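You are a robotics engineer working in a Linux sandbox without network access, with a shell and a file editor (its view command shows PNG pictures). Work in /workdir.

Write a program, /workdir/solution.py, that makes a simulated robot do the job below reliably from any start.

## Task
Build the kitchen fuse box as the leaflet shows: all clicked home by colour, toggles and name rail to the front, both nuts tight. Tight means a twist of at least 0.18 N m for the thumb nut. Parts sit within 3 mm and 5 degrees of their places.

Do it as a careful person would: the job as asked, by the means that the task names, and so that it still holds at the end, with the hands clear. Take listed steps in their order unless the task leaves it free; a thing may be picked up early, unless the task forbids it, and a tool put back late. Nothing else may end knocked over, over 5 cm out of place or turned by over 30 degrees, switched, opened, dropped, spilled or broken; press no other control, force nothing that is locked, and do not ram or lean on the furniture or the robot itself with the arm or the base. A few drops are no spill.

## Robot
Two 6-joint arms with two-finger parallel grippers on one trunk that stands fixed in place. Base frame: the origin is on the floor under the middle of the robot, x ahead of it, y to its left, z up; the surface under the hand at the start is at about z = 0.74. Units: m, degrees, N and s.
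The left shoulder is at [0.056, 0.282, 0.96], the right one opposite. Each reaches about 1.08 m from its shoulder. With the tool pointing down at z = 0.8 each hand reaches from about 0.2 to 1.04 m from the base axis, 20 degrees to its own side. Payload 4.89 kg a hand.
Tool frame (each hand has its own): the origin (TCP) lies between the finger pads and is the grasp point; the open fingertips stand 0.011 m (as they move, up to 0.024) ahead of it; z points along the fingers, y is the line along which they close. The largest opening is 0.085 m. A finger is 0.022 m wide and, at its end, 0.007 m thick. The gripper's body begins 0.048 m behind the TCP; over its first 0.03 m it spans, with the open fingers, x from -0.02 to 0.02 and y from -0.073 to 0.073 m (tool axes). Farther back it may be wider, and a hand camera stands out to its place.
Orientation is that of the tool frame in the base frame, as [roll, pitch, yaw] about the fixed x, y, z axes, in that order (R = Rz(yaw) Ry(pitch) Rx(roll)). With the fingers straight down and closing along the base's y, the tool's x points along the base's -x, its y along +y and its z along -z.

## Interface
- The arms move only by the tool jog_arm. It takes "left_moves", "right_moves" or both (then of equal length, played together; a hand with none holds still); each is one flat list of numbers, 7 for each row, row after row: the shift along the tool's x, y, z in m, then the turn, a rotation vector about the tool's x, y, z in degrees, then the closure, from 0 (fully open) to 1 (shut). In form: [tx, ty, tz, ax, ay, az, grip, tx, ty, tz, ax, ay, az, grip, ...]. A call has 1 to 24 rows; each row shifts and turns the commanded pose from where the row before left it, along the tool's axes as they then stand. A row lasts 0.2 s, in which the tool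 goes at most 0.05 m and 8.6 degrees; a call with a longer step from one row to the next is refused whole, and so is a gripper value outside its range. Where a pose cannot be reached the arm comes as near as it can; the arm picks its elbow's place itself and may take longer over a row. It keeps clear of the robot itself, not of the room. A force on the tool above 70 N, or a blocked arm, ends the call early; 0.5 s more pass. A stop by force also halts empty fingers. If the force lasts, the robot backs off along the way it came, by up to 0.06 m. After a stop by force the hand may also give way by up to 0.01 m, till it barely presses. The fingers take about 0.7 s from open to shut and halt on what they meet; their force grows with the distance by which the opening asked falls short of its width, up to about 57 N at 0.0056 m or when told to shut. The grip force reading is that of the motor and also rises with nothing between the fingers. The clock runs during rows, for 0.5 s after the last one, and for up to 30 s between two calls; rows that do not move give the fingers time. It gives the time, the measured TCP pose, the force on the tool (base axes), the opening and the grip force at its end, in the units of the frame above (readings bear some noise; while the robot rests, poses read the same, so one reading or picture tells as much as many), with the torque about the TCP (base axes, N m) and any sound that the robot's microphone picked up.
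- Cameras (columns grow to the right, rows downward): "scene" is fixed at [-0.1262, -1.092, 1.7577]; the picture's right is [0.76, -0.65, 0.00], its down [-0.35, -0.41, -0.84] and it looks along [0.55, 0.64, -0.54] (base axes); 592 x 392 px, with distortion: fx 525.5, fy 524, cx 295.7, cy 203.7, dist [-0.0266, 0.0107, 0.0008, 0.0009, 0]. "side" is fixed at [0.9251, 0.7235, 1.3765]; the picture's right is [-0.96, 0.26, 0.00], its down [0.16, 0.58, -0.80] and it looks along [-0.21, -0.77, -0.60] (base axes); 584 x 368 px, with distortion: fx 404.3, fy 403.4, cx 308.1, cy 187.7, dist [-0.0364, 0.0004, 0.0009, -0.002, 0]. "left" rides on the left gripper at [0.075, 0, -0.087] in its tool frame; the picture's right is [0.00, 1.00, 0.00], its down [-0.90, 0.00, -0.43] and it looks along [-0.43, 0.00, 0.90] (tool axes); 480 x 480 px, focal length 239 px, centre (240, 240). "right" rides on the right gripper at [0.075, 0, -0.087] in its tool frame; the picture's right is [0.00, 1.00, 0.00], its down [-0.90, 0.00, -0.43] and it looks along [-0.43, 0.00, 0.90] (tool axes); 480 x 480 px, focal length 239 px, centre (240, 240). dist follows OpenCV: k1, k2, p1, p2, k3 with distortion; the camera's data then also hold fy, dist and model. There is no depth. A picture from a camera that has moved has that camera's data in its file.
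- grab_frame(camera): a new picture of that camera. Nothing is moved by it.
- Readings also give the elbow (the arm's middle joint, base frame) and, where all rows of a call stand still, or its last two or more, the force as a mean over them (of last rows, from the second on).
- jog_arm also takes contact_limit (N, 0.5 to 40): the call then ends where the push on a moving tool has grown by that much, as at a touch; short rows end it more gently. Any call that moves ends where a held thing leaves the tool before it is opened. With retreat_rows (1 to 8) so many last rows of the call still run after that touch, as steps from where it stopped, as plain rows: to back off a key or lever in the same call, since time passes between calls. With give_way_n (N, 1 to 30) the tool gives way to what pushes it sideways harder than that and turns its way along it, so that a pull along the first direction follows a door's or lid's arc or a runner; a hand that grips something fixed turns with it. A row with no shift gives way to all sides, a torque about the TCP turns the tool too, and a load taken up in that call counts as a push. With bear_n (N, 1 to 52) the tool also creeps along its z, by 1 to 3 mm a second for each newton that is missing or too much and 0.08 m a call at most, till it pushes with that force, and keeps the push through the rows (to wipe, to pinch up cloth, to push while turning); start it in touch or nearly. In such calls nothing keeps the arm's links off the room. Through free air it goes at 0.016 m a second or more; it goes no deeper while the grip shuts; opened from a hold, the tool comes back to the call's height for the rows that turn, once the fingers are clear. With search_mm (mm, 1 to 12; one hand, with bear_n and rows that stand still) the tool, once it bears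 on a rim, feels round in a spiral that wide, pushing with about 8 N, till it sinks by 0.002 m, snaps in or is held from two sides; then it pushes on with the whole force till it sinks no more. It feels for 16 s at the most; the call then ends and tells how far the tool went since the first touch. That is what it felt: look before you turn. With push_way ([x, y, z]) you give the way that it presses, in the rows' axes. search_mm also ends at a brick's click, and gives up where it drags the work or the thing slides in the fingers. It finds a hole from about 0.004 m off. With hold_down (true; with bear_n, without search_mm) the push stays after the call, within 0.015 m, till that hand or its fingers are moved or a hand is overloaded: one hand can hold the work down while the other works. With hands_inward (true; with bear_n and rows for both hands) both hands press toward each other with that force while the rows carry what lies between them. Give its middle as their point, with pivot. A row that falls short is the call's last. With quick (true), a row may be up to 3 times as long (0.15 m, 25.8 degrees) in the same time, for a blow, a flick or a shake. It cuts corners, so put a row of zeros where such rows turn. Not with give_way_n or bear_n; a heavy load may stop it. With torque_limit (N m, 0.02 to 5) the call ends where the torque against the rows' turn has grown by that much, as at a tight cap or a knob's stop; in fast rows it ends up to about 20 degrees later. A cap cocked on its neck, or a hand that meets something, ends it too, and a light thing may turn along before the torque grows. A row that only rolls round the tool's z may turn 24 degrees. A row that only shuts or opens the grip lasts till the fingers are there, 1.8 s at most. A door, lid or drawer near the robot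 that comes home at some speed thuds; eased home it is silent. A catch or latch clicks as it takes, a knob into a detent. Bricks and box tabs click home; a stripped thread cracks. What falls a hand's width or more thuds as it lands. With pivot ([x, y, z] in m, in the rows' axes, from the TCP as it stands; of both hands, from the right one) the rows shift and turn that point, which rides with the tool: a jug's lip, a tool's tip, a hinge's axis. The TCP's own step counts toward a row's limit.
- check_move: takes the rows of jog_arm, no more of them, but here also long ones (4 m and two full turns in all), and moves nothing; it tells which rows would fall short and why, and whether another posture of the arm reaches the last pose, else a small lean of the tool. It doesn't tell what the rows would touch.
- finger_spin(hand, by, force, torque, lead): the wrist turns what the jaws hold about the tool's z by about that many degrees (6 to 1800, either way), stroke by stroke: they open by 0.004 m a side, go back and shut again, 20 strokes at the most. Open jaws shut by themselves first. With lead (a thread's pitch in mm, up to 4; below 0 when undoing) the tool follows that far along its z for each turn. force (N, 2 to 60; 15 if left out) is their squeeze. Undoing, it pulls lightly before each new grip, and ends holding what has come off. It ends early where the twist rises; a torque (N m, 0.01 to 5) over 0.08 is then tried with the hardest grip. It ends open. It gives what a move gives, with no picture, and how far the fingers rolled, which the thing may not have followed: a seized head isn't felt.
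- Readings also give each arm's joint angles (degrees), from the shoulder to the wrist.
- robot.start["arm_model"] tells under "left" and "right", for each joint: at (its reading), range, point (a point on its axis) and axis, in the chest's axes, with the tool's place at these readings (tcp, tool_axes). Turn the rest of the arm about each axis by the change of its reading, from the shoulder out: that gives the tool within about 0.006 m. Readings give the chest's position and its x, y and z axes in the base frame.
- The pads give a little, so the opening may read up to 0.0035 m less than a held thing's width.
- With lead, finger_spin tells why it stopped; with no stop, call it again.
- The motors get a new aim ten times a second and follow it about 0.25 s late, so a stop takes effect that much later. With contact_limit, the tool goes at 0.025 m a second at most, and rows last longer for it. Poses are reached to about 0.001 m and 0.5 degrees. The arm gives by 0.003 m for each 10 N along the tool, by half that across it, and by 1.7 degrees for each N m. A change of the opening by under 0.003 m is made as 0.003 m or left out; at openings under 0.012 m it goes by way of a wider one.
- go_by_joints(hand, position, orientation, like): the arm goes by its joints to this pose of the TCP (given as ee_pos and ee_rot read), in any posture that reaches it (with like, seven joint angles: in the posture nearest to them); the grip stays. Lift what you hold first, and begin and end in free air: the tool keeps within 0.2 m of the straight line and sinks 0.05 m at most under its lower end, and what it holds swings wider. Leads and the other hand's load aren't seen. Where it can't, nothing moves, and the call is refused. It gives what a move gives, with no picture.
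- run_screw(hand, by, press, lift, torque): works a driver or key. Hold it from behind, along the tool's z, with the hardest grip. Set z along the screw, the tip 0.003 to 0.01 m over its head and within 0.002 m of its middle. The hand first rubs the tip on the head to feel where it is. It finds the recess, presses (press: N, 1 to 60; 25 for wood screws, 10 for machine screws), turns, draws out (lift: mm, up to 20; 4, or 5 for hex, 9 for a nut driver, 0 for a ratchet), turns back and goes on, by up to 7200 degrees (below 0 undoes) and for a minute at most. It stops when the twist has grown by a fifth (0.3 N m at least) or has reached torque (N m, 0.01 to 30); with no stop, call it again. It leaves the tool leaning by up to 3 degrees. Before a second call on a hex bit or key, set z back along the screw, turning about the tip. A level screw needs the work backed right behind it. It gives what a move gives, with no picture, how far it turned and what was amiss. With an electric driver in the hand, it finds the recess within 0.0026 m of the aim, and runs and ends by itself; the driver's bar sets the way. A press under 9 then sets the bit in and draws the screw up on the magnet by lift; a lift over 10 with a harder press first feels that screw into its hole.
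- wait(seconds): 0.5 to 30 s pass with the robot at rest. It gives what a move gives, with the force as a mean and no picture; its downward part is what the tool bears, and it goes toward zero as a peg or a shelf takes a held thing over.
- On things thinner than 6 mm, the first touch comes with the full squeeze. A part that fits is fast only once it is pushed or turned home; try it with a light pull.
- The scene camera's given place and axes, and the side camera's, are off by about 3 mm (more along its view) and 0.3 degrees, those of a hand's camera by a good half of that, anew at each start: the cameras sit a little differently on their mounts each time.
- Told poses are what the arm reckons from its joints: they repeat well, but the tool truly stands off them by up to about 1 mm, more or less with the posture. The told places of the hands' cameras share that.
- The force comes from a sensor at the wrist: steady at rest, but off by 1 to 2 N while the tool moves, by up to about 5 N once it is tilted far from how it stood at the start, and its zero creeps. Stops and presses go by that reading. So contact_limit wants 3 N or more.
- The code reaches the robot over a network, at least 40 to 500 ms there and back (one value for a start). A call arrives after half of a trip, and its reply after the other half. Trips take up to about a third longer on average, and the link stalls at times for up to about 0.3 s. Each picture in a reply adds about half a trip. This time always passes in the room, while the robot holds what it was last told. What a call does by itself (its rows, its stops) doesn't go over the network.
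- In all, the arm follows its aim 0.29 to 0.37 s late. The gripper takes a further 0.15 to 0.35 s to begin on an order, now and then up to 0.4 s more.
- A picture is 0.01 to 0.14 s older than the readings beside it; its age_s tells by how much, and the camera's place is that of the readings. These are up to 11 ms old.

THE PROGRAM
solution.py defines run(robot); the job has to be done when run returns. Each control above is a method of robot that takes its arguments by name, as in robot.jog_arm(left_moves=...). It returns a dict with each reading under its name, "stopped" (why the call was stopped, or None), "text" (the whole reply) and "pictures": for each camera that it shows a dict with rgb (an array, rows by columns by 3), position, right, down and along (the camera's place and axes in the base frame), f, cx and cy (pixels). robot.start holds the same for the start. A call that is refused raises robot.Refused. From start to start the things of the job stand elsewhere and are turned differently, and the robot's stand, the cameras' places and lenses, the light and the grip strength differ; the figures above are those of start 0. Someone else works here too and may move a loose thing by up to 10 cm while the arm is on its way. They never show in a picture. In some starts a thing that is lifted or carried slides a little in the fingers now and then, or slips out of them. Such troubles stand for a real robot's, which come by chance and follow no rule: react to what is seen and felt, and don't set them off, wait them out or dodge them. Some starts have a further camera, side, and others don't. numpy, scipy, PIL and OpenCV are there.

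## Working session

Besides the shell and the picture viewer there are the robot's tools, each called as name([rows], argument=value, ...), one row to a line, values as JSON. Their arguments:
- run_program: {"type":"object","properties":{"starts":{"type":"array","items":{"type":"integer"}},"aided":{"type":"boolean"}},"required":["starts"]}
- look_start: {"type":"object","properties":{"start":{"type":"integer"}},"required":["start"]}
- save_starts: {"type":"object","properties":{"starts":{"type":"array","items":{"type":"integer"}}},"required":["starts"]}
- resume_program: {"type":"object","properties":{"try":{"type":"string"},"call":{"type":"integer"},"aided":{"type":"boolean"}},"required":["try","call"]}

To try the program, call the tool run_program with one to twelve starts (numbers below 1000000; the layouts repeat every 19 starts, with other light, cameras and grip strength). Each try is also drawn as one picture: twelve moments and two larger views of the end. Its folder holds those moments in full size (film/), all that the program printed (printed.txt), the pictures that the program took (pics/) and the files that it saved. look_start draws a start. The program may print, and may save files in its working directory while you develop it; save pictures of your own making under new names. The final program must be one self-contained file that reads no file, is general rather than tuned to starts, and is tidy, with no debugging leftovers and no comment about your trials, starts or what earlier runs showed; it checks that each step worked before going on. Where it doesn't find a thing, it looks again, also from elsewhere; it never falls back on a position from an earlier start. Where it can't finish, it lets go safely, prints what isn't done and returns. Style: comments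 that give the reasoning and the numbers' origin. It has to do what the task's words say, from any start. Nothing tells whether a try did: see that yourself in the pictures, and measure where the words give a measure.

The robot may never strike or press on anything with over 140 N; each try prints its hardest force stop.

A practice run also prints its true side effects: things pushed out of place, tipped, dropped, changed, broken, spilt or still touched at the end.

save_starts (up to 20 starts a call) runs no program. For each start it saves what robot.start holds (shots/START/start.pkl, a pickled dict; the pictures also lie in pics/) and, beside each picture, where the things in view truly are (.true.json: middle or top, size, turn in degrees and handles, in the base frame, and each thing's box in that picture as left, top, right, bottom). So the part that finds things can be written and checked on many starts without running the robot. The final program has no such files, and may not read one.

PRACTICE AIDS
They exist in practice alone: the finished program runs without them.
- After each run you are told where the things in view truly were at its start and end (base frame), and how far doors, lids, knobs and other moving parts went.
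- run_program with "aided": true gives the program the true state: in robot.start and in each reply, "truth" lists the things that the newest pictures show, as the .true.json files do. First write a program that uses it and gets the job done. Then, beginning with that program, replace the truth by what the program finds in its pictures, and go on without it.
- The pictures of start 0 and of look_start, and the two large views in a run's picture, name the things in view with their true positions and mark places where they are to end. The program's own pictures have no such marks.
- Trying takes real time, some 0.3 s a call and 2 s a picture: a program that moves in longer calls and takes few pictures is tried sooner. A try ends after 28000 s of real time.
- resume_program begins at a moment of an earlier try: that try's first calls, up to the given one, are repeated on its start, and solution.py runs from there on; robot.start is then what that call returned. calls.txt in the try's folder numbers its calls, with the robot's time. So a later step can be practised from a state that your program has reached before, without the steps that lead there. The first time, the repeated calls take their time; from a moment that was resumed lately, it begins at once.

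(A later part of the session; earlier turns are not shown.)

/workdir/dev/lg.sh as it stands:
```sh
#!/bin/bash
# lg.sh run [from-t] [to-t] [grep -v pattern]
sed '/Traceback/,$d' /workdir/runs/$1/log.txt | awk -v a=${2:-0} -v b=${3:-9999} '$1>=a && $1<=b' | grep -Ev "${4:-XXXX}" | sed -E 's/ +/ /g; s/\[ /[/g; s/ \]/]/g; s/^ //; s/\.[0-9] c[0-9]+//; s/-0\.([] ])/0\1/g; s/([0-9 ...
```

```bash
cd /workdir; sed -n 260,503p src/h_job.py
```

```text
        """Sets the load down on the table."""
        arm, part = self.arm, self.arm.load
        self.travel(shifted(target, HOVER * Z) @ inverse(arm.hold))
        self.lower(target @ inverse(arm.hold))
        log('   put', (part.frame - target)[:3, 3], arm.force)  #D
        self.let_go(opening)
        part.frame, part.score = pose((*part.frame[:2, 3], target[2, 3]), target[:3, :3]), max(part.score, SURE)
        if not lies_flat(part.kind, target):
            self.world.lose(part)

    def press(self, forces, unloaded):
        """Pushes straight down, harder step by step till a click is heard, and takes the push off again.

        The arm gives by 0.53 mm a newton along the tool; across it, 0.2 mm a newton keep side forces small.
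        """
        arm, start, ordered = self.arm, self.arm.tool, np.zeros(3)
        for force in forces:
            if arm.clicked():
                break
            lack, along = force * Z - (arm.force - unloaded), arm.tool[:3, 2]
            step = -0.2 * lack - 0.33 * along * (along @ lack)
            if arm.shift(step):
                raise Trouble("the push was stopped")
            ordered += step
            log('   press', force, arm.force - unloaded, (arm.tool - start)[:3, 3], arm.heard)  #D
        arm.shift((arm.tool - start)[:3, 3] - ordered, step=9)

    def seat(self, move, place):
        """Brings the load into its place, with a look at both of them before each stretch of the way."""
        arm, world, part, kind = self.arm, self.world, move.part, move.part.kind
        spots = [place @ twin for twin in kind.twins]
        spot = min(spots, key=lambda spot: apart(world.box.frame @ spot, move.target)[1])

        def tool_at(offset):
            return world.box.frame @ shifted(spot, offset) @ inverse(arm.hold)

        def gap():
            return (inverse(world.box.frame) @ part.frame)[2, 3] - spot[2, 3]

        def aim(offset):
            picture = self.picture()
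            world.follow_box(picture)
            if self.check_hold(picture):
                joints = joints_for(arm.side, tool_at(0))
                room = room_at(world.obstacles(part), *posture(arm.side, joints), hand_points(round(arm.opening)))
                if not in_range(joints, 0.5) or room < 0.5:
                    raise Changed("the %s has slid too far in the fingers" % kind.name)
            for _ in range(2):
                if np.linalg.norm((tool_at(offset) - arm.tool)[:3, 3] * (1, 1, 0.2)) > 0.45:
                    self.feel_way(tool_at(offset), "of the " + kind.name)

        def draw_back():
            if arm.line(tool_at(hover), contact_limit=12):
                arm.load = None
                raise Trouble("the %s is jammed" % kind.name)

        hover = kind.entry[-1]
        self.travel(tool_at(kind.entry[0]))
        aim(kind.entry[0])
        for offset in kind.entry[1:]:
            self.feel_way(tool_at(offset), "of the " + kind.name)
        for nudge in ((0, 0, 0), (0, 0, 0), (1, 1, 0), (-1, -1, 0)):
            aim(hover + nudge)
            arm.rest()
            unloaded, arm.heard = arm.force, ""
            arm.line(tool_at(np.add(nudge, -4 * Z)), contact_limit=4)
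            log('   contact', (inverse(world.box.frame) @ part.frame - spot)[:3, 3], arm.force - unloaded)  #D
            if gap() > kind.caught:
                arm.rest(bear_n=9, search_mm=3, push_way=(-arm.tool[2, :3]).tolist())
                log('   searched', (inverse(world.box.frame) @ part.frame - spot)[:3, 3])  #D
            if gap() < kind.caught or arm.clicked():
                break
            draw_back()
        else:
            raise Trouble("the %s does not go into its place" % kind.name)
        # Cover and nuts have no catch; for the others, the task gives 5 to 45 N.
        self.press({COVER: (6, 12), NUT: (8,)}.get(kind, (14, 26, 37, 47, 56, 58)), unloaded)
        log('   gap', gap())  #D
        if kind is NUT and gap() < 2.5:
            # Its faces look alike, but wrong way up it slips over the thread, which would else stop it 6 mm up.
            draw_back()
            arm.hold, move.target, self.touched = arm.hold @ NUT.twins[1], move.target @ NUT.twins[1], None
            raise Changed("the nut has to be turned over")
        if kind is NUT:
            self.screw_down(place)
        elif not (gap() < 2.5 if kind is COVER else arm.clicked()):
            draw_back()  # the push may have shifted it in the fingers, so it needs a fresh grasp
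            raise Trouble("the %s does not go home" % kind.name)
        self.let_go(move.release)
        world.build_in(part, self.check_cover(part, place) if kind is COVER else place)

    def check_cover(self, part, place):
        """The cover's true pose on the box, as its holes leave it some play."""
        world = self.world
        score, _, part.frame = fitted([self.picture()], COVER, part.frame, world.scene(part), (2, 2, 2, 1, 1, 1), 5)
        found = inverse(world.box.frame) @ part.frame
        log('   cover %.2f' % score, (found - place)[:3, 3], turn_of(found))  #D
        distance, angle = apart(found, place)
        if score < 0.3 or distance > 4.5 or angle > 3:
            raise Trouble("the cover does not sit right")
        return shifted(place, (found - place)[:3, 3] * (1, 1, 0))

    def stroke(self):
        """Takes a new grip on the nut with the wrist wound back, and turns it as far as the wrist goes.

        The fingers rise by the thread's advance in between, so that they stay at one height. Returns the angle.
        """
        arm = self.arm
        sense = -1 if arm.side == "left" else 1  # how the last joint counts a turn about the tool's z

        def wrist():
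            return sense * joints_for(arm.side, arm.tool)[5]

        back, loose = -166 - wrist(), 1 - 35 / OPEN
        count = int(abs(back) / 23.9) + 1
        arm.closure = 1
        arm.send([[0, 0, 0, 0, 0, 0, loose], [0, 0, -0.92, 0, 0, 0, loose],
                  *[[0, 0, 0, 0, 0, back / count, loose]] * count,
                  [0, 0, 0, 0, 0, 0, loose], [0, 0, 0, 0, 0, 0, 1], [0, 0, 0.92, 0, 0, 0, 1]])
        log('   regrip', arm.opening, arm.force, arm.torque, wrist())  #D
        if not 23 < arm.opening < 30:
            raise Trouble("the nut is not on its stud")
        before = wrist()
        arm.send([[0, 0, 0, 0, 0, 23.7, 1]] * 14, torque_limit=0.09)
        log('   stroke', wrist() - before, arm.force, arm.torque, arm.heard)  #D
        return wrist() - before

    def screw_down(self, place):
        """Runs the nut down its stud and tightens it.

        The thread of 1 mm pitch takes six turns. Long strokes make the most of them; the robot's own finger_spin,
        which is slower but feels the twist, makes the rest. The fingertips stay 7.5 mm over the cover, which is
        above the breakers' noses and leaves them half of the nut's height at the end.
        """
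        arm, world = self.arm, self.world
        axis, arm.load = apply(arm.load.frame, NUT.centre), None
        station = (*axis[:2], (world.box.frame @ place)[2, 3] + 7.5 + reach_of_tips(27))
        turned_by = 0
        for _ in range(3):
            arm.set_opening(35)
            arm.line(pose(station, turned(arm.tool, np.degrees(np.cross(arm.tool[:3, 2], -Z)), axis)[:3, :3]))
            angle = 332
            while turned_by < 1900 and angle > 300:
                angle = self.stroke()
                turned_by += angle
            reply = self.robot.finger_spin(hand=arm.side, by=540, force=30, torque=TIGHT, lead=1)
            arm.read(reply)
            arm.closure = 1 - arm.opening / OPEN
            if "torque asked for" in reply["text"]:
                return
            turned_by += 540
        raise Trouble("the nut does not get tight")

    # ------------------------------------------------------------ the steps

    def set_aside(self, rotation):
        """Puts the load down on the bare table, turned as it was meant to be."""
        arm, part = self.arm, self.arm.load
        targets = self.world.free_places(part, rotation)
        target = next((target for target in targets if reachable(arm.side, target @ inverse(arm.hold), 0.5)), None)
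        if target is None:
            raise GiveUp("there is no place to put the %s down" % part.kind.name)
        self.put(target, arm.width + 8)

    def recover(self, move):
        """Leaves the hand empty and clear of things after a trouble. What it has touched is looked for anew."""
        arm, world = self.arm, self.world
        for _ in range(3):
            with contextlib.suppress(Trouble):
                if arm.load is not None:
                    self.set_aside(move.target[:3, :3])
                elif arm.opening > 3 and self.touched is not None:
                    self.let_go(min(arm.opening + 8, move.opening))
                break
        if arm.load is not None:
            raise GiveUp("the %s cannot be put down" % arm.load.kind.name)
        if self.touched in world.parts:
            world.lose(self.touched)

    def fit_in(self, kind, place):
        """One of the leaflet's steps. The unrest grows with each plan that fails and each trouble that comes back."""
        world, unrest, troubles = self.world, 0, set()
        for attempt in range(20):
            move = self.touched = None
            try:
                if self.arm.time > PATIENCE:
                    raise GiveUp("too much has gone wrong")
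                if not world.box.score:
                    self.find_box()
                if world.leads or not world.at_hand(kind):
                    self.find_parts(kind)
                move = self.plan(kind, place, unrest)
                self.pick(move)
                if not self.lift():
                    # Fast in its place already, it has clicked home unheard in an earlier try.
                    if move.seats and kind is not NUT and np.less(apart(move.part.frame, move.target), (3, 4)).all():
                        return world.build_in(move.part, place)
                    raise Trouble("the %s cannot be lifted" % move.part.kind.name)
                if move.seats:
                    return self.seat(move, place)
                self.put(move.target, move.release)
                unrest += 6 * (attempt > 1)
            except GiveUp:
                raise
            except Exception as trouble:  # a refused call or a fit that breaks down is met like any other trouble
                print("Trying again:", trouble)
                if not isinstance(trouble, Trouble): log('ERROR', __import__('traceback').format_exc())  #D
                log('TROUBLE', trouble)  #D
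                unrest += 0 if isinstance(trouble, Changed) and str(trouble) not in troubles else 6
                troubles.add(str(trouble))
                self.recover(move)
        raise GiveUp("the %s could not be fitted" % kind.name)

    def build(self):
        for self.arm in self.arms:
            self.picture(self.robot.start["pictures"][self.arm.side])
            if self.arm is self.arms[0]:
                self.park()
        for kind, place in STEPS:
            log('STEP', kind.name)  #D
            self.fit_in(kind, pose(place))
            self.done += 1

    def withdraw(self):
        """Gets the hand clear; what it still holds is first lowered till it stands on something."""
        arm = self.arm
        if arm.load is not None:
            height = apply(arm.load.frame, arm.load.kind.bulk.corners)[:, 2].min() - (MAT + TABLE)
            with contextlib.suppress(Trouble):
                self.lower(shifted(arm.tool, -height * Z))
            self.let_go(min(OPEN, arm.width + 8))
        self.park()


def run(robot):
    job = Job(robot)
    try:
        job.build()
        print("The fuse box is built.")
    except Exception as reason:
        log('GIVEUP', __import__('traceback').format_exc())  #D
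        print("Not done: %s. Still to fit: %s." % (reason, ", ".join(kind.name for kind, _ in STEPS[job.done:])))
        job.withdraw()
```

```bash
cd /workdir; sed -n 215,522p src/e_vision.py
```

```text
                                     effect.T @ (weights * place[each, best]) - moved / np.square(spread))
            expected = effect @ change
        moved += change
        frame = shifted(turned(frame, axes @ change[3:], apply(frame, shape.middle)), axes @ change[:3])
    return frame


def agreement(picture, kind, frame, scene):
    """How well a picture bears out a pose, from 0 to 1, and which share of the part it shows."""
    shape = kind.shape
    corners = picture.project(apply(frame, shape.corners))
    low, high = np.maximum(corners.min(0), -200), np.minimum(corners.max(0), 700)
    chosen, contrast = outline(picture, shape, frame, scene)
    if len(chosen) < 12:
        return 0.0, 0.0
    grid = np.stack(np.meshgrid(*np.linspace(low, high, 34).T), -1).reshape(-1, 2)
    depth, colour, normal, owner = trace([(kind.plain, frame)], picture.eye, picture.rays(grid))
    own = np.flatnonzero(owner == 0)
    seen = own[picture.shows(grid[own]) & (trace(scene, picture.eye, picture.rays(grid[own]))[0] > depth[own] - 1)]
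    if len(seen) < 12:
        return 0.0, 0.0
    # Each material has its say, so that a toggle or a brass strip on the wrong side tells.
    tints = picture.tints(grid[seen])
    alike = likeness(tints, tint(shaded(colour[seen], normal[seen])))
    _, material, counts = np.unique(colour[seen] @ (1, 1e3, 1e6), return_inverse=True, return_counts=True)
    colours = np.exp(np.average(np.log(0.01 + np.bincount(material, alike) / counts), weights=np.sqrt(counts)))
    if kind in BARS:  # a pose that hides the strip is caught out by brass that shows all the same
        brass = np.array(COLOURS["brass"])
        colours *= np.mean((colour[seen] == brass).all(1) | (likeness(tints, tint(brass)) < alike + 0.25)) ** 2
    pixels, normals, _ = picture.crossings(frame, shape.edge_points[chosen], shape.edge_ways[chosen])
    place, clearness = picture.steps(pixels, normals, contrast, 2)
    edges = np.average((np.minimum(1, 2 * clearness) * np.exp(-0.5 * (place / 0.8) ** 2)).max(1),
                       weights=np.clip(np.linalg.norm(contrast, axis=1) / 0.6, 0.15, 1))
    return edges * np.sqrt(colours), len(seen) / len(own)


Sighting = collections.namedtuple("Sighting", "score share frame")


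def judged(pictures, kind, frame, scene):
    """A pose with its agreement in some pictures; each counts by the share of the part that it shows."""
    scores, shares = np.array([agreement(picture, kind, frame, scene) for picture in pictures]).T
    return Sighting(scores @ shares / max(shares.sum(), 1e-9), shares.mean(), frame)


def fitted(pictures, kind, frame, scene, *limits):
    return judged(pictures, kind, fit(pictures, kind.shape, frame, scene, *limits), scene)


def nudged(picture, kind, frame, scene):
    """A pose shifted to suit one picture, by the millimetre or two by which views from different postures disagree."""
    return fitted([picture], kind, frame, scene, (1.5, 1.5, 0.7, 0.1, 0.1, 0.3), 5)


CELL, LEVEL, WAYS = 2.5, 5.0, 12  # the template search's steps: mm across, mm up, and edge directions per half turn


def spread_out(points, count):
    """The indices of that many points, each as far as can be from those before it."""
    chosen, distance = [], np.full(len(points), np.inf)
    for _ in range(count):
        chosen.append(distance.argmax())
        distance = np.minimum(distance, np.linalg.norm(points - points[chosen[-1]], axis=1))
    return np.array(chosen)


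@functools.lru_cache(maxsize=None)
def template(kind, stance):
    """What shows of a part from straight above: 40 edge points with their headings, and 40 coloured points."""
    frame, eye = kind.stances[stance], 1e4 * Z
    scene = [(kind.plain, frame)]
    points, ways = apply(frame, kind.plain.edge_points), kind.plain.edge_ways @ frame[:3, :3].T
    sides = [trace(scene, eye, unit(points + s * np.cross(Z, ways) - eye)) for s in (-1.2, 1.2)]
    heights = [np.where(owner == 0, eye[2] - depth, -5) for depth, _, _, owner in sides]
    differ = (np.abs(sides[0][1] - sides[1][1]).max(1) > 35) | (np.minimum(*heights) < 0)
    edges = np.flatnonzero(differ & (np.abs(np.maximum(*heights) - points[:, 2]) < 3) & (np.abs(ways[:, 2]) < 0.8))
    edges = edges[spread_out(points[edges], 40)]
    grid = np.random.default_rng(0).uniform(points.min(0), points.max(0), (1200, 3)) * (1, 1, 0)
    depth, colour, _, owner = trace(scene, eye, unit(grid - eye))
    grid, colour = (eye + unit(grid - eye) * depth[:, None])[owner == 0], colour[owner == 0]
    materials, material, counts = np.unique(colour, axis=0, return_inverse=True, return_counts=True)
    # Strong colours and small patches get more than their share, as they tell most.
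    shares = np.sqrt(counts) * (0.5 + np.linalg.norm(tint(materials)[:, 1:], axis=1))
    counts = np.floor(40 * shares / shares.sum()).astype(int)
    faces = [(point, tuple(materials[i])) for i, count in enumerate(counts) if count
             for point in grid[material == i][spread_out(grid[material == i][:3 * count], count)]]
    return points[edges], np.degrees(np.arctan2(ways[edges, 1], ways[edges, 0])), faces


def explained(picture, scene):
    """Which of a picture's pixels have the colour that the known scene gives them, and which lie at its edges."""
    size = picture.free.shape[::-1]
    pixels = np.stack(np.meshgrid(*(np.arange(1, n, 3) for n in size)), -1)
    _, colour, normal, owner = trace(scene, picture.eye, picture.rays(pixels.reshape(-1, 2)))
    expected = tint(shaded(colour, normal)).reshape(*pixels.shape[:2], 3).astype(np.float32)
    same = (likeness(tint(picture.smooth[1::3, 1::3]), expected) > 0.4) & (owner >= 0).reshape(pixels.shape[:2])
    edge = cv2.morphologyEx(expected, cv2.MORPH_GRADIENT, np.ones((3, 3))).max(2) > 0.1
    return [cv2.resize(mask.astype(np.float32), size) for mask in (same, edge)]


class Overhead:
    """A picture as seen from straight above, level by level, between two corners in x and y.

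    What the known scene explains does not speak for a new part, or matches on the box would crowd out all others.
    """

    def __init__(self, picture, low, high, scene):
        self.picture, self.low = picture, np.array(low[:2])
        self.size = tuple(int(n) for n in np.subtract(high[:2], low[:2]) // CELL + 1)
        blur = max(0.5, 0.4 * CELL * picture.focal / abs(picture.eye[2] - MAT))
        masks = np.dstack([picture.free, *explained(picture, scene)])
        self.sources = tint(cv2.GaussianBlur(picture.rgb, (0, 0), blur)), masks
        self.layers, self.maps = {}, {}

    def layer(self, level):
        """At one height: the tints, what is hidden or explained, and the edges' strength and doubled direction."""
        if level not in self.layers:
            picture = self.picture
            corner = np.array([*self.low, MAT + level * LEVEL])
            to_camera = picture.camera[:3, :3].T @ np.stack([CELL * X, CELL * Y, corner - picture.eye], 1)
            lens = np.array([[picture.focal, 0, picture.centre[0]], [0, picture.focal, picture.centre[1]], [0, 0, 1]])
            warp, flags = lens @ to_camera, cv2.INTER_LINEAR | cv2.WARP_INVERSE_MAP
            tints, masks = (cv2.warpPerspective(source, warp, self.size, flags=flags) for source in self.sources)
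            columns, rows = (np.arange(n) for n in self.size)
            ahead = np.add.outer(to_camera[2, 1] * rows, to_camera[2, 0] * columns) + to_camera[2, 2] > 0
            hidden = cv2.erode(masks[..., 0] * ahead, np.ones((3, 3))) < 0.99
            dx, dy = (cv2.Sobel(tints, cv2.CV_32F, *order, scale=0.25) for order in ((1, 0), (0, 1)))
            power = dot(dx, dx) + dot(dy, dy) + 1e-6
            strength = np.minimum(np.tanh(power / 0.02), 1 - 0.65 * masks[..., 2])
            cosine, sine = (dot(dy, dy) - dot(dx, dx)) / power, -2 * dot(dx, dy) / power
            self.layers[level] = tints, hidden, 1 - 0.65 * masks[..., 1], strength, cosine, sine
        return self.layers[level]

    def map(self, level, what):
        """From 0 to 3, how well each cell suits an edge (what: its direction's number) or a face (what: its colour)."""
        if (level, what) not in self.maps:
            tints, hidden, novelty, strength, cosine, sine = self.layer(level)
            if isinstance(what, tuple):
                suits = np.minimum(likeness(tints, tint(np.float32(what))), novelty)
            else:
                angle = 2 * np.pi * what / WAYS
                along = np.maximum(np.float32(np.cos(angle)) * cosine + np.float32(np.sin(angle)) * sine, 0)
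                suits = cv2.dilate(strength * along ** 2, cv2.getStructuringElement(cv2.MORPH_CROSS, (3, 3)))
            suits = (3.49 * suits + 0.3).astype(np.uint8)
            suits[hidden] = 1
            self.maps[level, what] = np.pad(suits, 70)
        return self.maps[level, what]

    def matches(self, kind, stance, count, floor=0):
        """The poses at which a part in one stance, that high over the mat, matches best, with scores from 0 to 1."""
        points, headings, faces = template(kind, stance)
        points = np.vstack([points] + [point for point, _ in faces])
        levels = np.round((points[:, 2] + floor) / LEVEL).astype(int).tolist()
        step = min(12, np.degrees(2.4 * CELL / np.linalg.norm(points[:, :2], axis=1).max()))
        yaws = [0] if kind.round and not stance else np.arange(0, 360, step)
        width, height = self.size
        best, best_yaw = np.zeros((height, width), np.uint8), np.zeros((height, width), np.uint8)
        for i, yaw in enumerate(yaws):
            cells = (np.round(points @ turn(yaw * Z).T / CELL).astype(int) + 70).tolist()
            ways = np.round((headings + yaw) * WAYS / 180).astype(int) % WAYS
            whats = ways.tolist() + [colour for _, colour in faces]
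            total = np.zeros_like(best)
            for (x, y, _), level, what in zip(cells, levels, whats):
                total += self.map(level, what)[y:y + height, x:x + width]
            best_yaw[total > best] = i
            np.maximum(best, total, out=best)
        found = []
        for _ in range(count):
            y, x = np.unravel_index(best.argmax(), best.shape)
            frame = pose((*(self.low + CELL * np.array([x, y])), MAT + floor), turn(yaws[best_yaw[y, x]] * Z))
            found.append((best[y, x] / 3 / len(points), frame @ kind.stances[stance]))
            cv2.circle(best, (int(x), int(y)), int(0.35 * kind.shape.radius / CELL) + 3, 0, -1)
        return found


def ground_under(points, scene):
    """The height of the highest thing under (or over) each point. Things that lean do not count: they overhang."""
    above = points.mean(0) + 1e4 * Z
    ways = unit(points - above)
    square = [(shape, frame) for shape, frame in scene if np.abs(frame[2, :3]).max() > 0.999]
    return above[2] + ways[:, 2] * trace(square, above, ways)[0]


def hangs(frame, scene):
    """Whether an upright busbar has something under its flange to hang by, as in its slotted rest."""
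    return ground_under(apply(frame, BUSBAR.bulk.edge_points), scene).max() > MAT + 15


def rested(picture, kind, frame, scene):
    """A pose moved along the line of sight, which keeps its look, till it stands on what is under it.

    The part's rim is left out, as it may seem to overlap a neighbour.
    """
    for _ in range(3):
        middle, points = apply(frame, kind.centre), apply(frame, kind.bulk.edge_points)
        if kind is BUSBAR and frame[2, 2] > 0.97 and hangs(frame, scene):
            points = apply(frame, list(itertools.product(range(-60, 61, 20), range(-9, 13, 7), [8])))
        inward = (middle - points)[:, :2]
        points[:, :2] += inward * np.minimum(1, 3.5 / (np.linalg.norm(inward, axis=1, keepdims=True) + 1e-9))
        rise = np.clip(np.percentile(ground_under(points, scene) - points[:, 2], 98), -40, 90)
        frame = shifted(frame, (middle - picture.eye) * rise / (middle - picture.eye)[2])
    return frame


def steady(kind, frame, scene):
    """Whether a part could stay in a flat pose: it tips unless there is ground round its centre."""
    if kind is BUSBAR and frame[2, 2] > 0.97:
        return hangs(frame, scene)
    ring = apply(frame, kind.centre) + 6 * np.array([X, Y, -X, -Y])
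    return ground_under(ring, scene).min() > apply(frame, kind.bulk.corners)[:, 2].min() - 3


def lookalikes(kind, frame):
    """A pose, and those turned by half a turn that have the same outline but differ in a toggle, rail or strip."""
    middle, frames = apply(frame, kind.shape.middle), [frame]
    for axis in (frame[:3, 2], Z):
        other = turned(frame, 180 * axis, middle)
        if all(apart(known @ twin, other)[1] > 40 for known in frames for twin in kind.twins):
            frames.append(other)
    return frames


def best_of(sightings):
    return max(sightings, key=lambda sighting: sighting.score)


def levelled(kind, frame):
    """The nearest pose in which the part could lie on a level top."""
    ups = [twin[:3, :3].T @ rest[2, :3] for rest in kind.rests for twin in kind.twins]
    up = frame[:3, :3] @ max(ups, key=lambda up: up @ frame[2, :3])
    return turned(frame, np.degrees(np.arccos(min(1, up[2]))) * unit(np.cross(up, Z)), apply(frame, kind.centre))


def lies_flat(kind, frame):
    return apart(frame, levelled(kind, frame))[1] < 1


def fit_lying(pictures, kind, frame, scene, reach=5):
    """Fits a part that lies flat and about as posed, either way round.

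    One picture tells little about distance and tilt, so these are taken from what the part lies on.
    """
    def either_way(start):
        return [fitted(pictures, kind, other, scene, spread, reach)
                for other in lookalikes(kind, start) if other is start or lies_flat(kind, other)]

    spread = (8, 8, 0.3, 0.2, 0.2, 0.01 if kind.round and abs(frame[2, 2]) > 0.9 else 8)
    start = rested(pictures[0], kind, levelled(kind, frame), scene)
    result = best_of(either_way(start))
    if result.score < SURE:  # it may have locked on to the wrong one of two parallel edges
        again = rested(pictures[0], kind, fit(pictures, kind.shape, start, scene, spread, 2 * reach), scene)
        result = best_of([result] + either_way(again))
    return result


def may_lean(kind, frame, scene):
    """Whether a step or a neighbour is known within 5 mm of a part, for it to lean on."""
    points = apply(frame, kind.bulk.edge_points)
    points = points + 5 * unit((points - apply(frame, kind.centre)) * (1, 1, 0))
    above = points.mean(0) + 1e4 * Z
    return np.ptp(trace(scene, above, unit(points - above))[0]) > 3


def overspill(picture, kind, frame, scene):
    """The share of a part's outline just beyond which its strong colours still show, as they do round a wrong pose."""
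    shape = kind.shape
    chosen, _ = outline(picture, shape, frame, scene)
    strong = shape.colours[np.linalg.norm(tint(shape.colours)[:, 1:], axis=1) > 0.3]
    if len(chosen) < 12 or not len(strong):
        return 0.0
    pixels, normals, _ = picture.crossings(frame, shape.edge_points[chosen], shape.edge_ways[chosen])
    beside = np.vstack([pixels - 2.5 * normals, pixels + 2.5 * normals])
    _, colour, normal, owner = trace([(shape, frame)] + scene, picture.eye, picture.rays(beside))
    seen = picture.tints(beside)
    spilt = likeness(seen[:, None], tint(0.87 * strong)).max(1) > likeness(seen, tint(shaded(colour, normal))) + 0.25
    return np.sum(spilt[owner != 0]) / max(np.sum(owner != 0), 1)


def fit_leaning(pictures, kind, frame, scene):
    """Fits a part in any pose, from pictures from several sides. It is taken to lie flat if that suits them too."""
    def rescored(sighting):
        views = [nudged(picture, kind, sighting.frame, scene) for picture in pictures]
        scores = [view.score * (1 - overspill(picture, kind, view.frame, scene))
                  for picture, view in zip(pictures, views)]
        return sighting._replace(score=np.average(scores, weights=[view.share + 1e-9 for view in views]))

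    for reach in (9, 5):
        frame = fit(pictures, kind.shape, frame, scene, (8, 8, 8, 8, 8, 8), reach)
    leaning = best_of(fitted(pictures, kind, other, scene, (3, 3, 3, 4, 4, 4), 3) for other in lookalikes(kind, frame))
    if leaning.score < 0.28:
        return leaning
    flat, leaning = rescored(fit_lying(pictures, kind, leaning.frame, scene, 3)), rescored(leaning)
    return flat if flat.score > (0.96 if may_lean(kind, leaning.frame, scene) else 0.75) * leaning.score else leaning


def fit_held(picture, kind, frame, scene):
    """Fits a part between the pads, where it can only slide down and swing. It is taken to have stayed put unless
    the picture clearly says otherwise, as one picture tells little about a move along the line of sight.
    """
    axes, stiff = picture.tool[:3, :3], np.array((1, 1, 1, 1, 0.1, 0.01) if kind.round else 1)
    result = fitted([picture], kind, frame, scene, stiff * (0.5, 0.3, 0.5, 0.6, 1.5, 0.4), 4, axes)
    pads = apply(picture.tool, 15 * Z)
    starts = [shifted(turned(frame, swing * axes[:, 1], pads), -drop * Z)
              for swing in (0, -8, 8, -18, 18) for drop in (0, 5, 11)]
    others = [fitted([picture], kind, start, scene, stiff * (1.2, 0.3, 3, 0.8, 3, 0.4), 8, axes) for start in starts]
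    other = best_of(other._replace(score=other.score / (1 + apart(frame, other.frame)[1] / 30)) for other in others)
    log('   held %.2f other %.2f moved' % (result[0], other[0]), axes.T @ (result[2] - frame)[:3, 3], axes.T @ (other[2] - frame)[:3, 3], axes.T @ turn_of(other[2] @ inverse(frame)))  #D
    return other if other.score > 1.15 * result.score + 0.03 else result
```

```bash
cd /workdir; dev/lg.sh 020_start316 330 960 "press|pic |box |contact|gap|shut" | tail -90
```

```text
348 review blue breaker 0.76 1.0 [0.74 2.56 0.1] [0.0 -0.0 -0.1]
356 carry (28, 51)
361 STOP  21 (right hand): the held thing left the tool
361 TROUBLE the blue breaker has left the fingers
376 inspect [19.3 -149.8] 4
376 review thumb nut 0.71 1.0 [-0.01 1.8 -0.0] [0.0 -0.02 0]
376 review thumb nut 0.68 1.0 [0.45 2 -0.0] [0.0 -0.03 0]
376 review earth bar 0.85 1.0 [-1.02 1.8 -0.0] [0.01 0 -0.0]
376 found blue breaker 0.7 [41.8 -161.18 32.7] up [0 0.18 0.9]
376 plan blue breaker right seat (0, 0) cost 23 tests 44/872 room 6.0 6.0 zone 0 lean 0 0 w 45.0 61 55 tip [8 0 46.5]
393 review grey breaker 0.65 1.0 [1.48 2.81 0.0] [0.0 -0.0 -0.2]
393 review red breaker 0.75 1.0 [1.5 2.2 -0.0] [-0.0 -0.02 0.1]
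393 review blue breaker 0.63 1.0 [0.59 0.11 0.0] [-0.05 0.04 0.1]
401 carry (23, 103)
407 held 0.59 other 0.59 moved [-0.45 0.0 -0.2] [-0.62 0.09 0.0] [-0.2 -0.37 0.0]
416 held 0.61 other 0.61 moved [0.0 -0.0 -0.1] [0.0 -0.1 -0.1] [0.12 0.06 0.0]
438 searched [0.17 0.94 1.6]
447 STEP blue breaker
447 plan blue breaker right seat (0, 0) cost 26 tests 52/1456 room 6.0 6.0 zone 0 lean 10 0 w 45.0 61 55 tip [8 0 46.5]
451 review neutral bar 0.61 1.0 [-1.31 2.98 0.0] [0.0 -0.02 0.6]
451 review blue breaker 0.76 1.0 [1.02 0.5 -0.2] [-0.16 0.01 0.0]
461 carry (13, 51)
465 held 0.59 other 0.60 moved [-0.6 -0.15 0.1] [-0.8 -0.22 0.6] [0.2 -0.48 0.0]
474 held 0.61 other 0.62 moved [-0.0 -0.01 0.1] [-0.1 -0.03 0.4] [0.05 0.17 0.1]
491 STEP grey breaker
491 plan grey breaker right seat (0, 0) cost 20 tests 54/630 room 6.0 6.0 zone 0 lean 0 0 w 45.0 61 55 tip [8 0 46.5]
494 review neutral bar 0.53 0.7 [2.67 4.5 0] [0.0 -0.0 -0.2]
494 review grey breaker 0.77 1.0 [0.24 0.71 0.0] [-0.0 -0.0 -0.1]
503 carry (26, 51)
510 held 0.71 other 0.71 moved [-0.06 0.2 -0.0] [-0.14 0.2 0.1] [-0.2 0.06 0.0]
520 held 0.69 other 0.70 moved [-0.0 -0.05 0] [-0.1 -0.12 0.2] [0.15 0.08 0.0]
534 STEP grey breaker
534 plan grey breaker right seat (0, 0) cost 41 tests 77/708 room 3.0 3.0 zone 0 lean 0 0 w 45.0 61 55 tip [4 0 57]
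541 review grey breaker 0.74 1.0 [-0.1 -1.4 -0.0] [-0.07 0.04 0.1]
549 carry (29, 51)
561 DROP grey breaker [0.2 -25.06 25] [1.0 -20.85 24.7]
565 TROUBLE the grey breaker has left the fingers
577 inspect [44.0 -24.1] 4
577 review neutral bar 0.71 1.0 [-0.18 2.52 0.0] [0 -0.01 0.5]
577 review thumb nut 0.65 1.0 [1.56 2.2 -0.0] [0.0 -0.01 0]
577 review earth bar 0.58 1.0 [1.46 0.3 -0.0] [-0.02 0 0.1]
577 found grey breaker 0.7 [50.4 -35.7 67.6] up [0 0.12 0.9]
577 plan grey breaker right seat (0, 0) cost 24 tests 69/1434 room 6.0 6.0 zone 0 lean 7 0 w 45.0 61 55 tip [8 0 46.5]
605 review neutral bar 0.62 1.0 [-0.51 3.2 -0.0] [0.01 0.02 0.9]
605 review thumb nut 0.59 1.0 [1.07 3.7 -0.0] [0.0 -0.01 0]
605 review thumb nut 0.58 0.9 [1.31 3.9 -0.0] [0.0 -0.02 0]
605 review grey breaker 0.78 1.0 [-0.38 0.6 -0.1] [0.04 0 -0.0]
617 carry (15, 112)
621 held 0.65 other 0.67 moved [-0.1 -0.14 0.0] [-0.2 -0.19 0.4] [0.2 -0.12 0.0]
631 held 0.66 other 0.67 moved [0 -0.08 0.0] [-0.0 -0.12 0.3] [0.12 0.15 0.0]
646 STEP red breaker
646 plan red breaker right seat (0, 0) cost 22 tests 14/888 room 6.0 3.0 zone 0 lean 0 0 w 45.0 61 55 tip [4 0 48]
650 review red breaker 0.73 1.0 [0.28 0.88 0.0] [0.0 -0.0 -0.1]
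658 carry (18, 51)
667 DROP red breaker [0.7 -27.99 25] [0.6 -32.8 25.8]
671 TROUBLE the red breaker has left the fingers
684 inspect [62.5 -28.5] 4
684 review thumb nut 0.64 0.9 [0.16 2.3 -0.0] [0.0 -0.01 0]
684 review thumb nut 0.60 1.0 [0.27 2.74 0] [0.0 -0.01 0]
684 review earth bar 0.62 1.0 [-1.44 0.27 0.0] [0.02 0 -0.2]
684 found red breaker 0.6 [62.9 -37.34 67.5] up [0 0.12 0.9]
684 plan red breaker right seat (0, 0) cost 25 tests 29/1416 room 6.0 6.0 zone 0 lean 7 0 w 45.0 61 55 tip [8 0 46.5]
713 review thumb nut 0.61 1.0 [1.02 3.9 -0.0] [0.03 0 0]
713 review thumb nut 0.53 0.8 [1.09 4.62 0] [0.0 -0.02 0]
713 review red breaker 0.73 1.0 [0.7 0.6 -0.0] [-0.12 0.0 -0.2]
726 carry (14, 112)
730 held 0.66 other 0.67 moved [-0.0 -0.1 0.2] [-0.2 -0.18 0.7] [0.2 -0.25 0.0]
739 held 0.65 other 0.65 moved [0.0 -0.07 0.1] [-0.0 -0.08 0.3] [0.09 0.23 0.0]
753 STEP busbar
753 plan busbar left seat (0, 0) cost 52 tests 6/240 room 6.0 6.0 zone 0 lean 0 0 w 7.0 23 17 tip [0 -9.5 15]
763 review busbar 0.88 0.9 [1.1 -0.1 -0.0] [0.0 -0.0 -0.0]
770 carry (27, 92)
779 DROP busbar [3.2 -0.06 20] [3.03 2.6 20.9]
782 HEARD ['heard: thud']
782 TROUBLE the busbar has left the fingers
794 inspect [0.3 -44.9] 4
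794 found busbar 0.6 [-0.5 -81.48 28.0] up [0 -0.6 -0.7]
794 plan busbar left put (0, 0) cost 196 tests 2/4800 room 3.9 3.6 zone 3 lean 40 63 w 1.8 18 12 tip [0 9 6]
829 review earth bar 0.82 1.0 [1.2 -2.28 0.0] [0.0 -0.02 0.0]
829 review busbar 0.77 0.9 [0.2 -0.18 0.4] [-0.06 0.2 -0.1]
841 carry (30, 46)
851 put [0.2 0.07 1.0] [0.3 0.1 -1.8]
868 inspect [-0.0 -224.8] 4
868 review thumb nut 0.69 1.0 [2.17 1.0 -0.0] [0.0 -0.03 0]
901 review thumb nut 0.80 1.0 [1.51 1.13 0.0] [0.0 -0.02 0]
906 review thumb nut 0.75 1.0 [2.07 1.1 -0.0] [0.0 -0.01 0]
906 found busbar 0.6 [-15.6 -218.0 -0.2] up [0 0 1]
920 inspect [-17.5 -217.2] 4
953 LIMIT
953 END cpu 352.98
```

```bash
cd /workdir; dev/lg.sh 020_start319 0 960 "press|pic |box |contact|gap|review (thumb|earth|neutral|grey|blue|red|yell)|held|carry" | tail -75; cat src/b_parts.py | sed -n 95,181p
```

```text
186 found yellow breaker 0.6 [-23.0 -13.65 68.1] up [0 0.12 0.9]
186 plan yellow breaker right seat (0, 0) cost 25 tests 40/1332 room 6.0 6.0 zone 0 lean 7 0 w 45.0 61 55 tip [8 0 46.5]
219 shut 44.7 [-0.38 0.1 -0.0]
245 searched [2.5 -0.32 2.4]
251 STEP blue breaker
251 plan blue breaker right seat (0, 0) cost 20 tests 54/842 room 6.0 6.0 zone 0 lean 0 0 w 45.0 61 55 tip [8 0 46.5]
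261 shut 45.2 [0.3 -0.08 1.4]
289 STEP blue breaker
289 plan blue breaker right seat (0, 0) cost 21 tests 52/842 room 6.0 6.0 zone 0 lean 0 0 w 45.0 61 55 tip [8 0 46.5]
300 shut 44.7 [0.1 -0.17 0.8]
329 STEP grey breaker
329 plan grey breaker right seat (0, 0) cost 20 tests 54/842 room 6.0 6.0 zone 0 lean 0 0 w 45.0 61 55 tip [8 0 46.5]
338 shut 44.7 [0.4 -0.32 0.1]
367 STEP grey breaker
367 plan grey breaker right seat (0, 0) cost 40 tests 79/842 room 3.0 3.0 zone 0 lean 0 0 w 45.0 61 55 tip [4 0 57]
380 shut 44.7 [0.6 -0.3 -0.1]
410 STEP red breaker
410 plan red breaker right seat (0, 0) cost 21 tests 46/842 room 6.0 6.0 zone 0 lean 0 0 w 45.0 61 55 tip [8 0 46.5]
419 shut 44.7 [0.4 -0.6 -0.0]
429 DROP red breaker [1.2 -29.52 25] [1.6 -33.36 24.9]
433 TROUBLE the red breaker has left the fingers
443 inspect [66.8 -29.9] 4
443 found red breaker 0.6 [64.8 -34.09 68.4] up [-0.01 0.12 0.9]
443 plan red breaker right seat (0, 0) cost 25 tests 46/1082 room 6.0 6.0 zone 0 lean 7 0 w 45.0 61 55 tip [8 0 46.5]
486 shut 45.2 [0.6 0.1 -0.1]
514 STEP busbar
514 plan busbar right seat (0, 0) cost 30 tests 14/332 room 6.0 6.0 zone 0 lean 0 0 w 7.0 23 17 tip [8 -9.5 15]
518 review busbar 0.84 0.9 [0.7 -3.06 0.0] [-0.02 0 -0.2]
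518 TROUBLE things round the busbar are not as they were seen
536 inspect [-52.46 168.3] 4
536 found earth bar 0.8 [-51.39 167.9 7.0] up [0 1 0]
536 plan busbar right seat (0, 0) cost 32 tests 15/340 room 6.0 6.0 zone 0 lean 0 0 w 7.0 23 17 tip [8 -9.5 15]
556 review busbar 0.73 0.9 [-0.42 2.2 -0.0] [0.03 0 0.1]
562 shut 6.8 [0.8 -0.76 0.2]
572 DROP busbar [-3.1 -6.7 20] [-3.3 -7.37 20.1]
575 TROUBLE the busbar has left the fingers
584 inspect [-0.6 -51.7] 4
584 found busbar 0.7 [4.2 -126.81 7.0] up [0 -0.4 -0.9]
584 plan busbar right put (0, 0) cost 187 tests 2/5922 room 3.9 3.6 zone 3 lean 26 63 w 1.8 18 12 tip [0 9 6]
618 review busbar 0.79 0.9 [1.3 0.3 -0.1] [0.0 -0.0 -0.1]
623 shut 1.6 [0.32 0.2 -0.5]
634 put [0.4 -0.14 0.8] [0.1 -1.5 -1.1]
648 inspect [0.1 -225.8] 4
684 found busbar 0.7 [11.4 -227.48 2.3] up [0 -0.93 0.3]
684 plan busbar right seat (0, 0) cost 82 tests 8/364 room 3.4 6.0 zone 0 lean 69 0 w 7.0 16 17 tip [0 -9.5 15]
691 review busbar 0.34 0.8 [-2.3 -2.96 0.0] [0 0.01 2.9]
691 TROUBLE things round the busbar are not as they were seen
703 inspect [11.7 -227.5] 4
735 found busbar 0.6 [16.9 -226.6 -3.7] up [0 0.35 0.9]
735 plan busbar right seat (0, 0) cost 55 tests 7/372 room 2.4 6.0 zone 0 lean 21 0 w 7.0 16 17 tip [-4 -9.5 15]
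742 review busbar 0.55 0.9 [-0.7 -2.64 0] [0.0 -0.0 -0.1]
746 touch 15.0 [0.7 0.4 2.1]
747 touch 14.9 [1.4 0.8 2.1]
747 TROUBLE something is in the way of the fingers
759 inspect [17.5 -227.0] 4
795 found busbar 0.7 [11.2 -227.66 2.3] up [0 -0.93 0.3]
795 plan busbar right seat (0, 0) cost 83 tests 2/368 room 2.8 3.5 zone 0 lean 69 0 w 7.0 16 17 tip [0 -9.5 13.5]
799 review busbar 0.49 0.8 [-0.0 -4.25 0.0] [0 0.01 0.3]
804 touch 7.7 [1.6 -2.1 6.4]
805 touch 7.6 [0.9 -1.2 5.3]
805 TROUBLE something is in the way of the fingers
819 inspect [15.7 -227.8] 4
854 found busbar 0.7 [11.4 -227.14 2.3] up [0 -0.93 0.3]
854 plan busbar right seat (0, 0) cost 101 tests 6/364 room 3.4 6.0 zone 0 lean 69 0 w 7.0 16 17 tip [0 -9.5 15]
861 review busbar 0.39 0.9 [-2.9 -3.6 0.0] [0 0.01 3.2]
866 touch 6.2 [1.6 0.4 2.4]
867 touch 7.0 [1.5 -0.5 3]
867 TROUBLE something is in the way of the fingers
880 inspect [15.2 -230.6] 4
912 found busbar 0.5 [15.9 -224.7 -3.7] up [0 0.35 0.9]
912 plan busbar right seat (0, 0) cost 71 tests 4/372 room 3.8 6.0 zone 0 lean 21 0 w 7.0 16 17 tip [-8 -9.5 16.5]
919 review busbar 0.52 0.9 [-2.6 -3.5 -0.0] [0.01 0.0 -1.6]
925 shut 0.0 [1.1 -0.01 0.8]
925 TROUBLE the fingers have missed the busbar
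935 inspect [17.4 -226.9] 4
        least = np.cos(np.radians(angle))
        return any(-frame[2, :3] @ twin[:3, :3] @ down > least for twin in self.twins for frame in frames)

    def find_rests(self):
        """The poses in which it can lie on a level top: upright first, then the steadiest."""
        hull, rests = ConvexHull(self.bulk.corners), []
        for down in hull.equations[np.unique(hull.equations.round(4) + 0.0, axis=0, return_index=True)[1], :3]:
            rest, upright = self.standing(down), down[2] < -0.999999
            corners = apply(rest, self.bulk.corners)
            footing = -ConvexHull(corners[corners[:, 2] < 0.01, :2]).equations[:, 2].max()
            tipping = np.degrees(np.arctan2(footing, apply(rest, self.centre)[2]))
            new = not self.among(down, [other for _, other in rests], 1)
            if (tipping > 9 or upright) and self.possible(down) and new:
                rests.append((1000 if upright else tipping, rest))
        return [rest for _, rest in sorted(rests, key=lambda item: -item[0])]

    def stances(self):
        """Its rests, then the ways in which it may lean: a golden spiral of directions, 14 degrees apart."""
        stances = list(self.rests)
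        for i, z in enumerate(np.linspace(-0.995, 0.995, 210)):
            down = turn(137.5 * i * Z) @ (np.sqrt(1 - z * z), 0, z)
            if self.possible(down) and not self.among(down, stances, 9):
                stances.append(self.standing(down))
        return stances


def device(name, half, colour):
    xs = (-half, half)
    bulk = [box(xs, (-41, 41), (0, 44), "white"), box(xs, (-22.5, 22.5), (44, 66), colour),
            box((3.2 - half, half - 3.2), (-15.4, -8.6), (66, 72.5), "black")]
    zones = [(1, (-half, -22.5, 44), (half, 22.5, 66)), (0, (-half, -30, 8), (half, 41, 44)),
             (0, (-half, -22.5, 25), (half, 22.5, 66)), (2, (-half, 23, 0), (half, 41, 44)),
             (2, (-half, -41, 0), (half, -23, 44))]
    # It comes from the front, over the rail's end stops and 4 mm off its left neighbour, and only then closes that gap.
    entry = [(4, -98, 25), (4, 0, 25), (0, 0, 23)]
    return Kind(name, device_solids(half, colour), bulk, (0, 0, 30), zones, entry=entry, caught=4.5)


def bar(name, colour):
    """A holder with rounded edges, which make it look a little smaller, under a brass strip with seven screws."""
    solids = [box((-34.7, 34.7), (-6.8, 6.8), (0.2, 17.8), colour),
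              box((-31.9, 31.9), (-3.9, 3.9), (17.8, 22), "brass")]
    solids += [box((x - 2.1, x + 2.1), (-2.1, 2.1), (21.9, 22.1), "screw") for x in 8.6 * np.arange(-3, 4)]
    bulk = [box((-35, 35), (-7, 7), (0, 18), colour), box((-32, 32), (-4, 4), (18, 22), "brass")]
    zones = [(1, (-35, -7, 0), (35, 7, 18)), (0, (-35, -7, 0), (35, 7, 18)), (2, (-32, -4, 0), (32, 4, 22))]
    return Kind(name, solids, bulk, (0, 0, 10.5), zones, [180 * Z], entry=[(0, 0, 32), (0, 0, 13)], caught=4)


SWITCH = device("earth leakage switch", 17.5, "white")
BREAKERS = {colour: device(colour + " breaker", 8.5, colour) for colour in dict.fromkeys(ROW)}
BARS = NEUTRAL_BAR, EARTH_BAR = bar("neutral bar", "blue"), bar("earth bar", "green")
# The busbar is a flange with a ridge on top, by which it is pushed home, and a tooth below for each breaker's width.
COMB = [box((-71.3, 71.3), (-13, 13), (8, 11.8), "orange"), box((-71.3, 71.3), (-13, -6.1), (11.8, 21), "orange")]
TEETH = [box((x - 2.5, x + 2.5), (8.2, 9.8), (0, 8), "copper") for x in PITCH * np.arange(-3.5, 4)]
BUSBAR = Kind("busbar", COMB + TEETH, COMB + [box((-65.5, 65.5), (8.1, 9.9), (0, 8), "copper")], (0, -2, 11),
              [(1, (-71, -13, 12), (71, -6, 21)), (1, (-71, -13, 8), (71, 13, 12)), (2, (-71, -13, 8), (71, -6, 21)),
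               (1, (-65, 8.1, 0), (65, 9.9, 8)), (2, (-65, 2, 0), (65, 8, 11.8))],
              entry=[(0, -14, 30), (0, 0, 15)], caught=6)
BUSBAR.rests[0] = pose(12.5 * Z)  # upright, it hangs by its flange in a slotted rest
# No grasp turns it from its edge on to its teeth, or from its back on to its edge; it must be tilted past its balance.
BUSBAR.topples = [BUSBAR.standing(unit(down)) for down in ((0, -0.8, -0.6), (0, -0.9, 0.45))]
COVER = Kind("cover", cover_solids(), None, (0, -2, 42), [(1, (-73, -52, 61), (73, -36, 73))],
             entry=[(0, 0, 92), (0, 0, 23)], caught=6, tilt=50)
# A nut is turned by its upper half, so that the fingers pass over the breakers. Its flat faces catch the light.
NUT = Kind("thumb nut", [cylinder(0, 0, 13.5, (0.05, 13.95), "black", 24), cylinder(0, 0, 13.49, (0, 14), "sheen", 24),
                         cylinder(0, 0, 3.2, (-0.1, 14.1), "hole", 8)], [cylinder(0, 0, 13.6, (0, 14), "black", 12)],
           (0, 0, 7), [(1, (-6, -13.5, 6.5), (6, 13.5, 14)), (1, (-6, -13.5, 0), (6, 13.5, 14))],
           [180 * turn(yaw * Z) @ Y for yaw in range(0, 180, 15)] + [yaw * Z for yaw in range(30, 360, 30)],
           entry=[(0, 0, 27), (0, 0, 18)], caught=8.5)
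BASE = Kind("base", base_solids(), None, (0, 0, 15), [])

# The leaflet's steps in their order, each with the part's place in the box's frame.
STEPS = [(NEUTRAL_BAR, (-45, 59, PLATE)), (EARTH_BAR, (45, 59, PLATE)), (SWITCH, (-54, 0, PLATE)),
         *[(BREAKERS[colour], (-27 + i * PITCH, 0, PLATE)) for i, colour in enumerate(ROW)],
         (BUSBAR, (0, -42, PLATE + 36)), (COVER, (0, 0, PLATE)),
         (NUT, (-STUD_X, 0, COVER_TOP)), (NUT, (STUD_X, 0, COVER_TOP))]

# The workplace, in the box's frame: table, wiring board with the busbar's slotted rest, and the bench to the right.
FURNITURE = [box((-410, 410), (-390, 700), (-50, TABLE), "table"),
             box((-399.5, 399.5), (-140, 199.5), (TABLE, 0), "mat"),
             box((-390, -240), (-83, -71.3), (0, 20.7), "wood"), box((-390, -240), (-68.7, -62), (0, 20.7), "wood")]
BENCH = [box((428, 1200), (-138, 700), (124, 160), "steel"), box((440, 1200), (-120, 700), (-700, 124), "wall"),
         box((520, 1200), (-100, 700), (160, 215), "wall")]
# The leaflet leans back by 30 degrees; this wedge holds all of the space behind the board where it may stand.
LEAFLET = [prism((-270, 270), [(214, TABLE), (372, 262), (560, 262), (560, TABLE)], "cover")]
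WORKPLACE = Shape(FURNITURE + BENCH, spacing=40)
```

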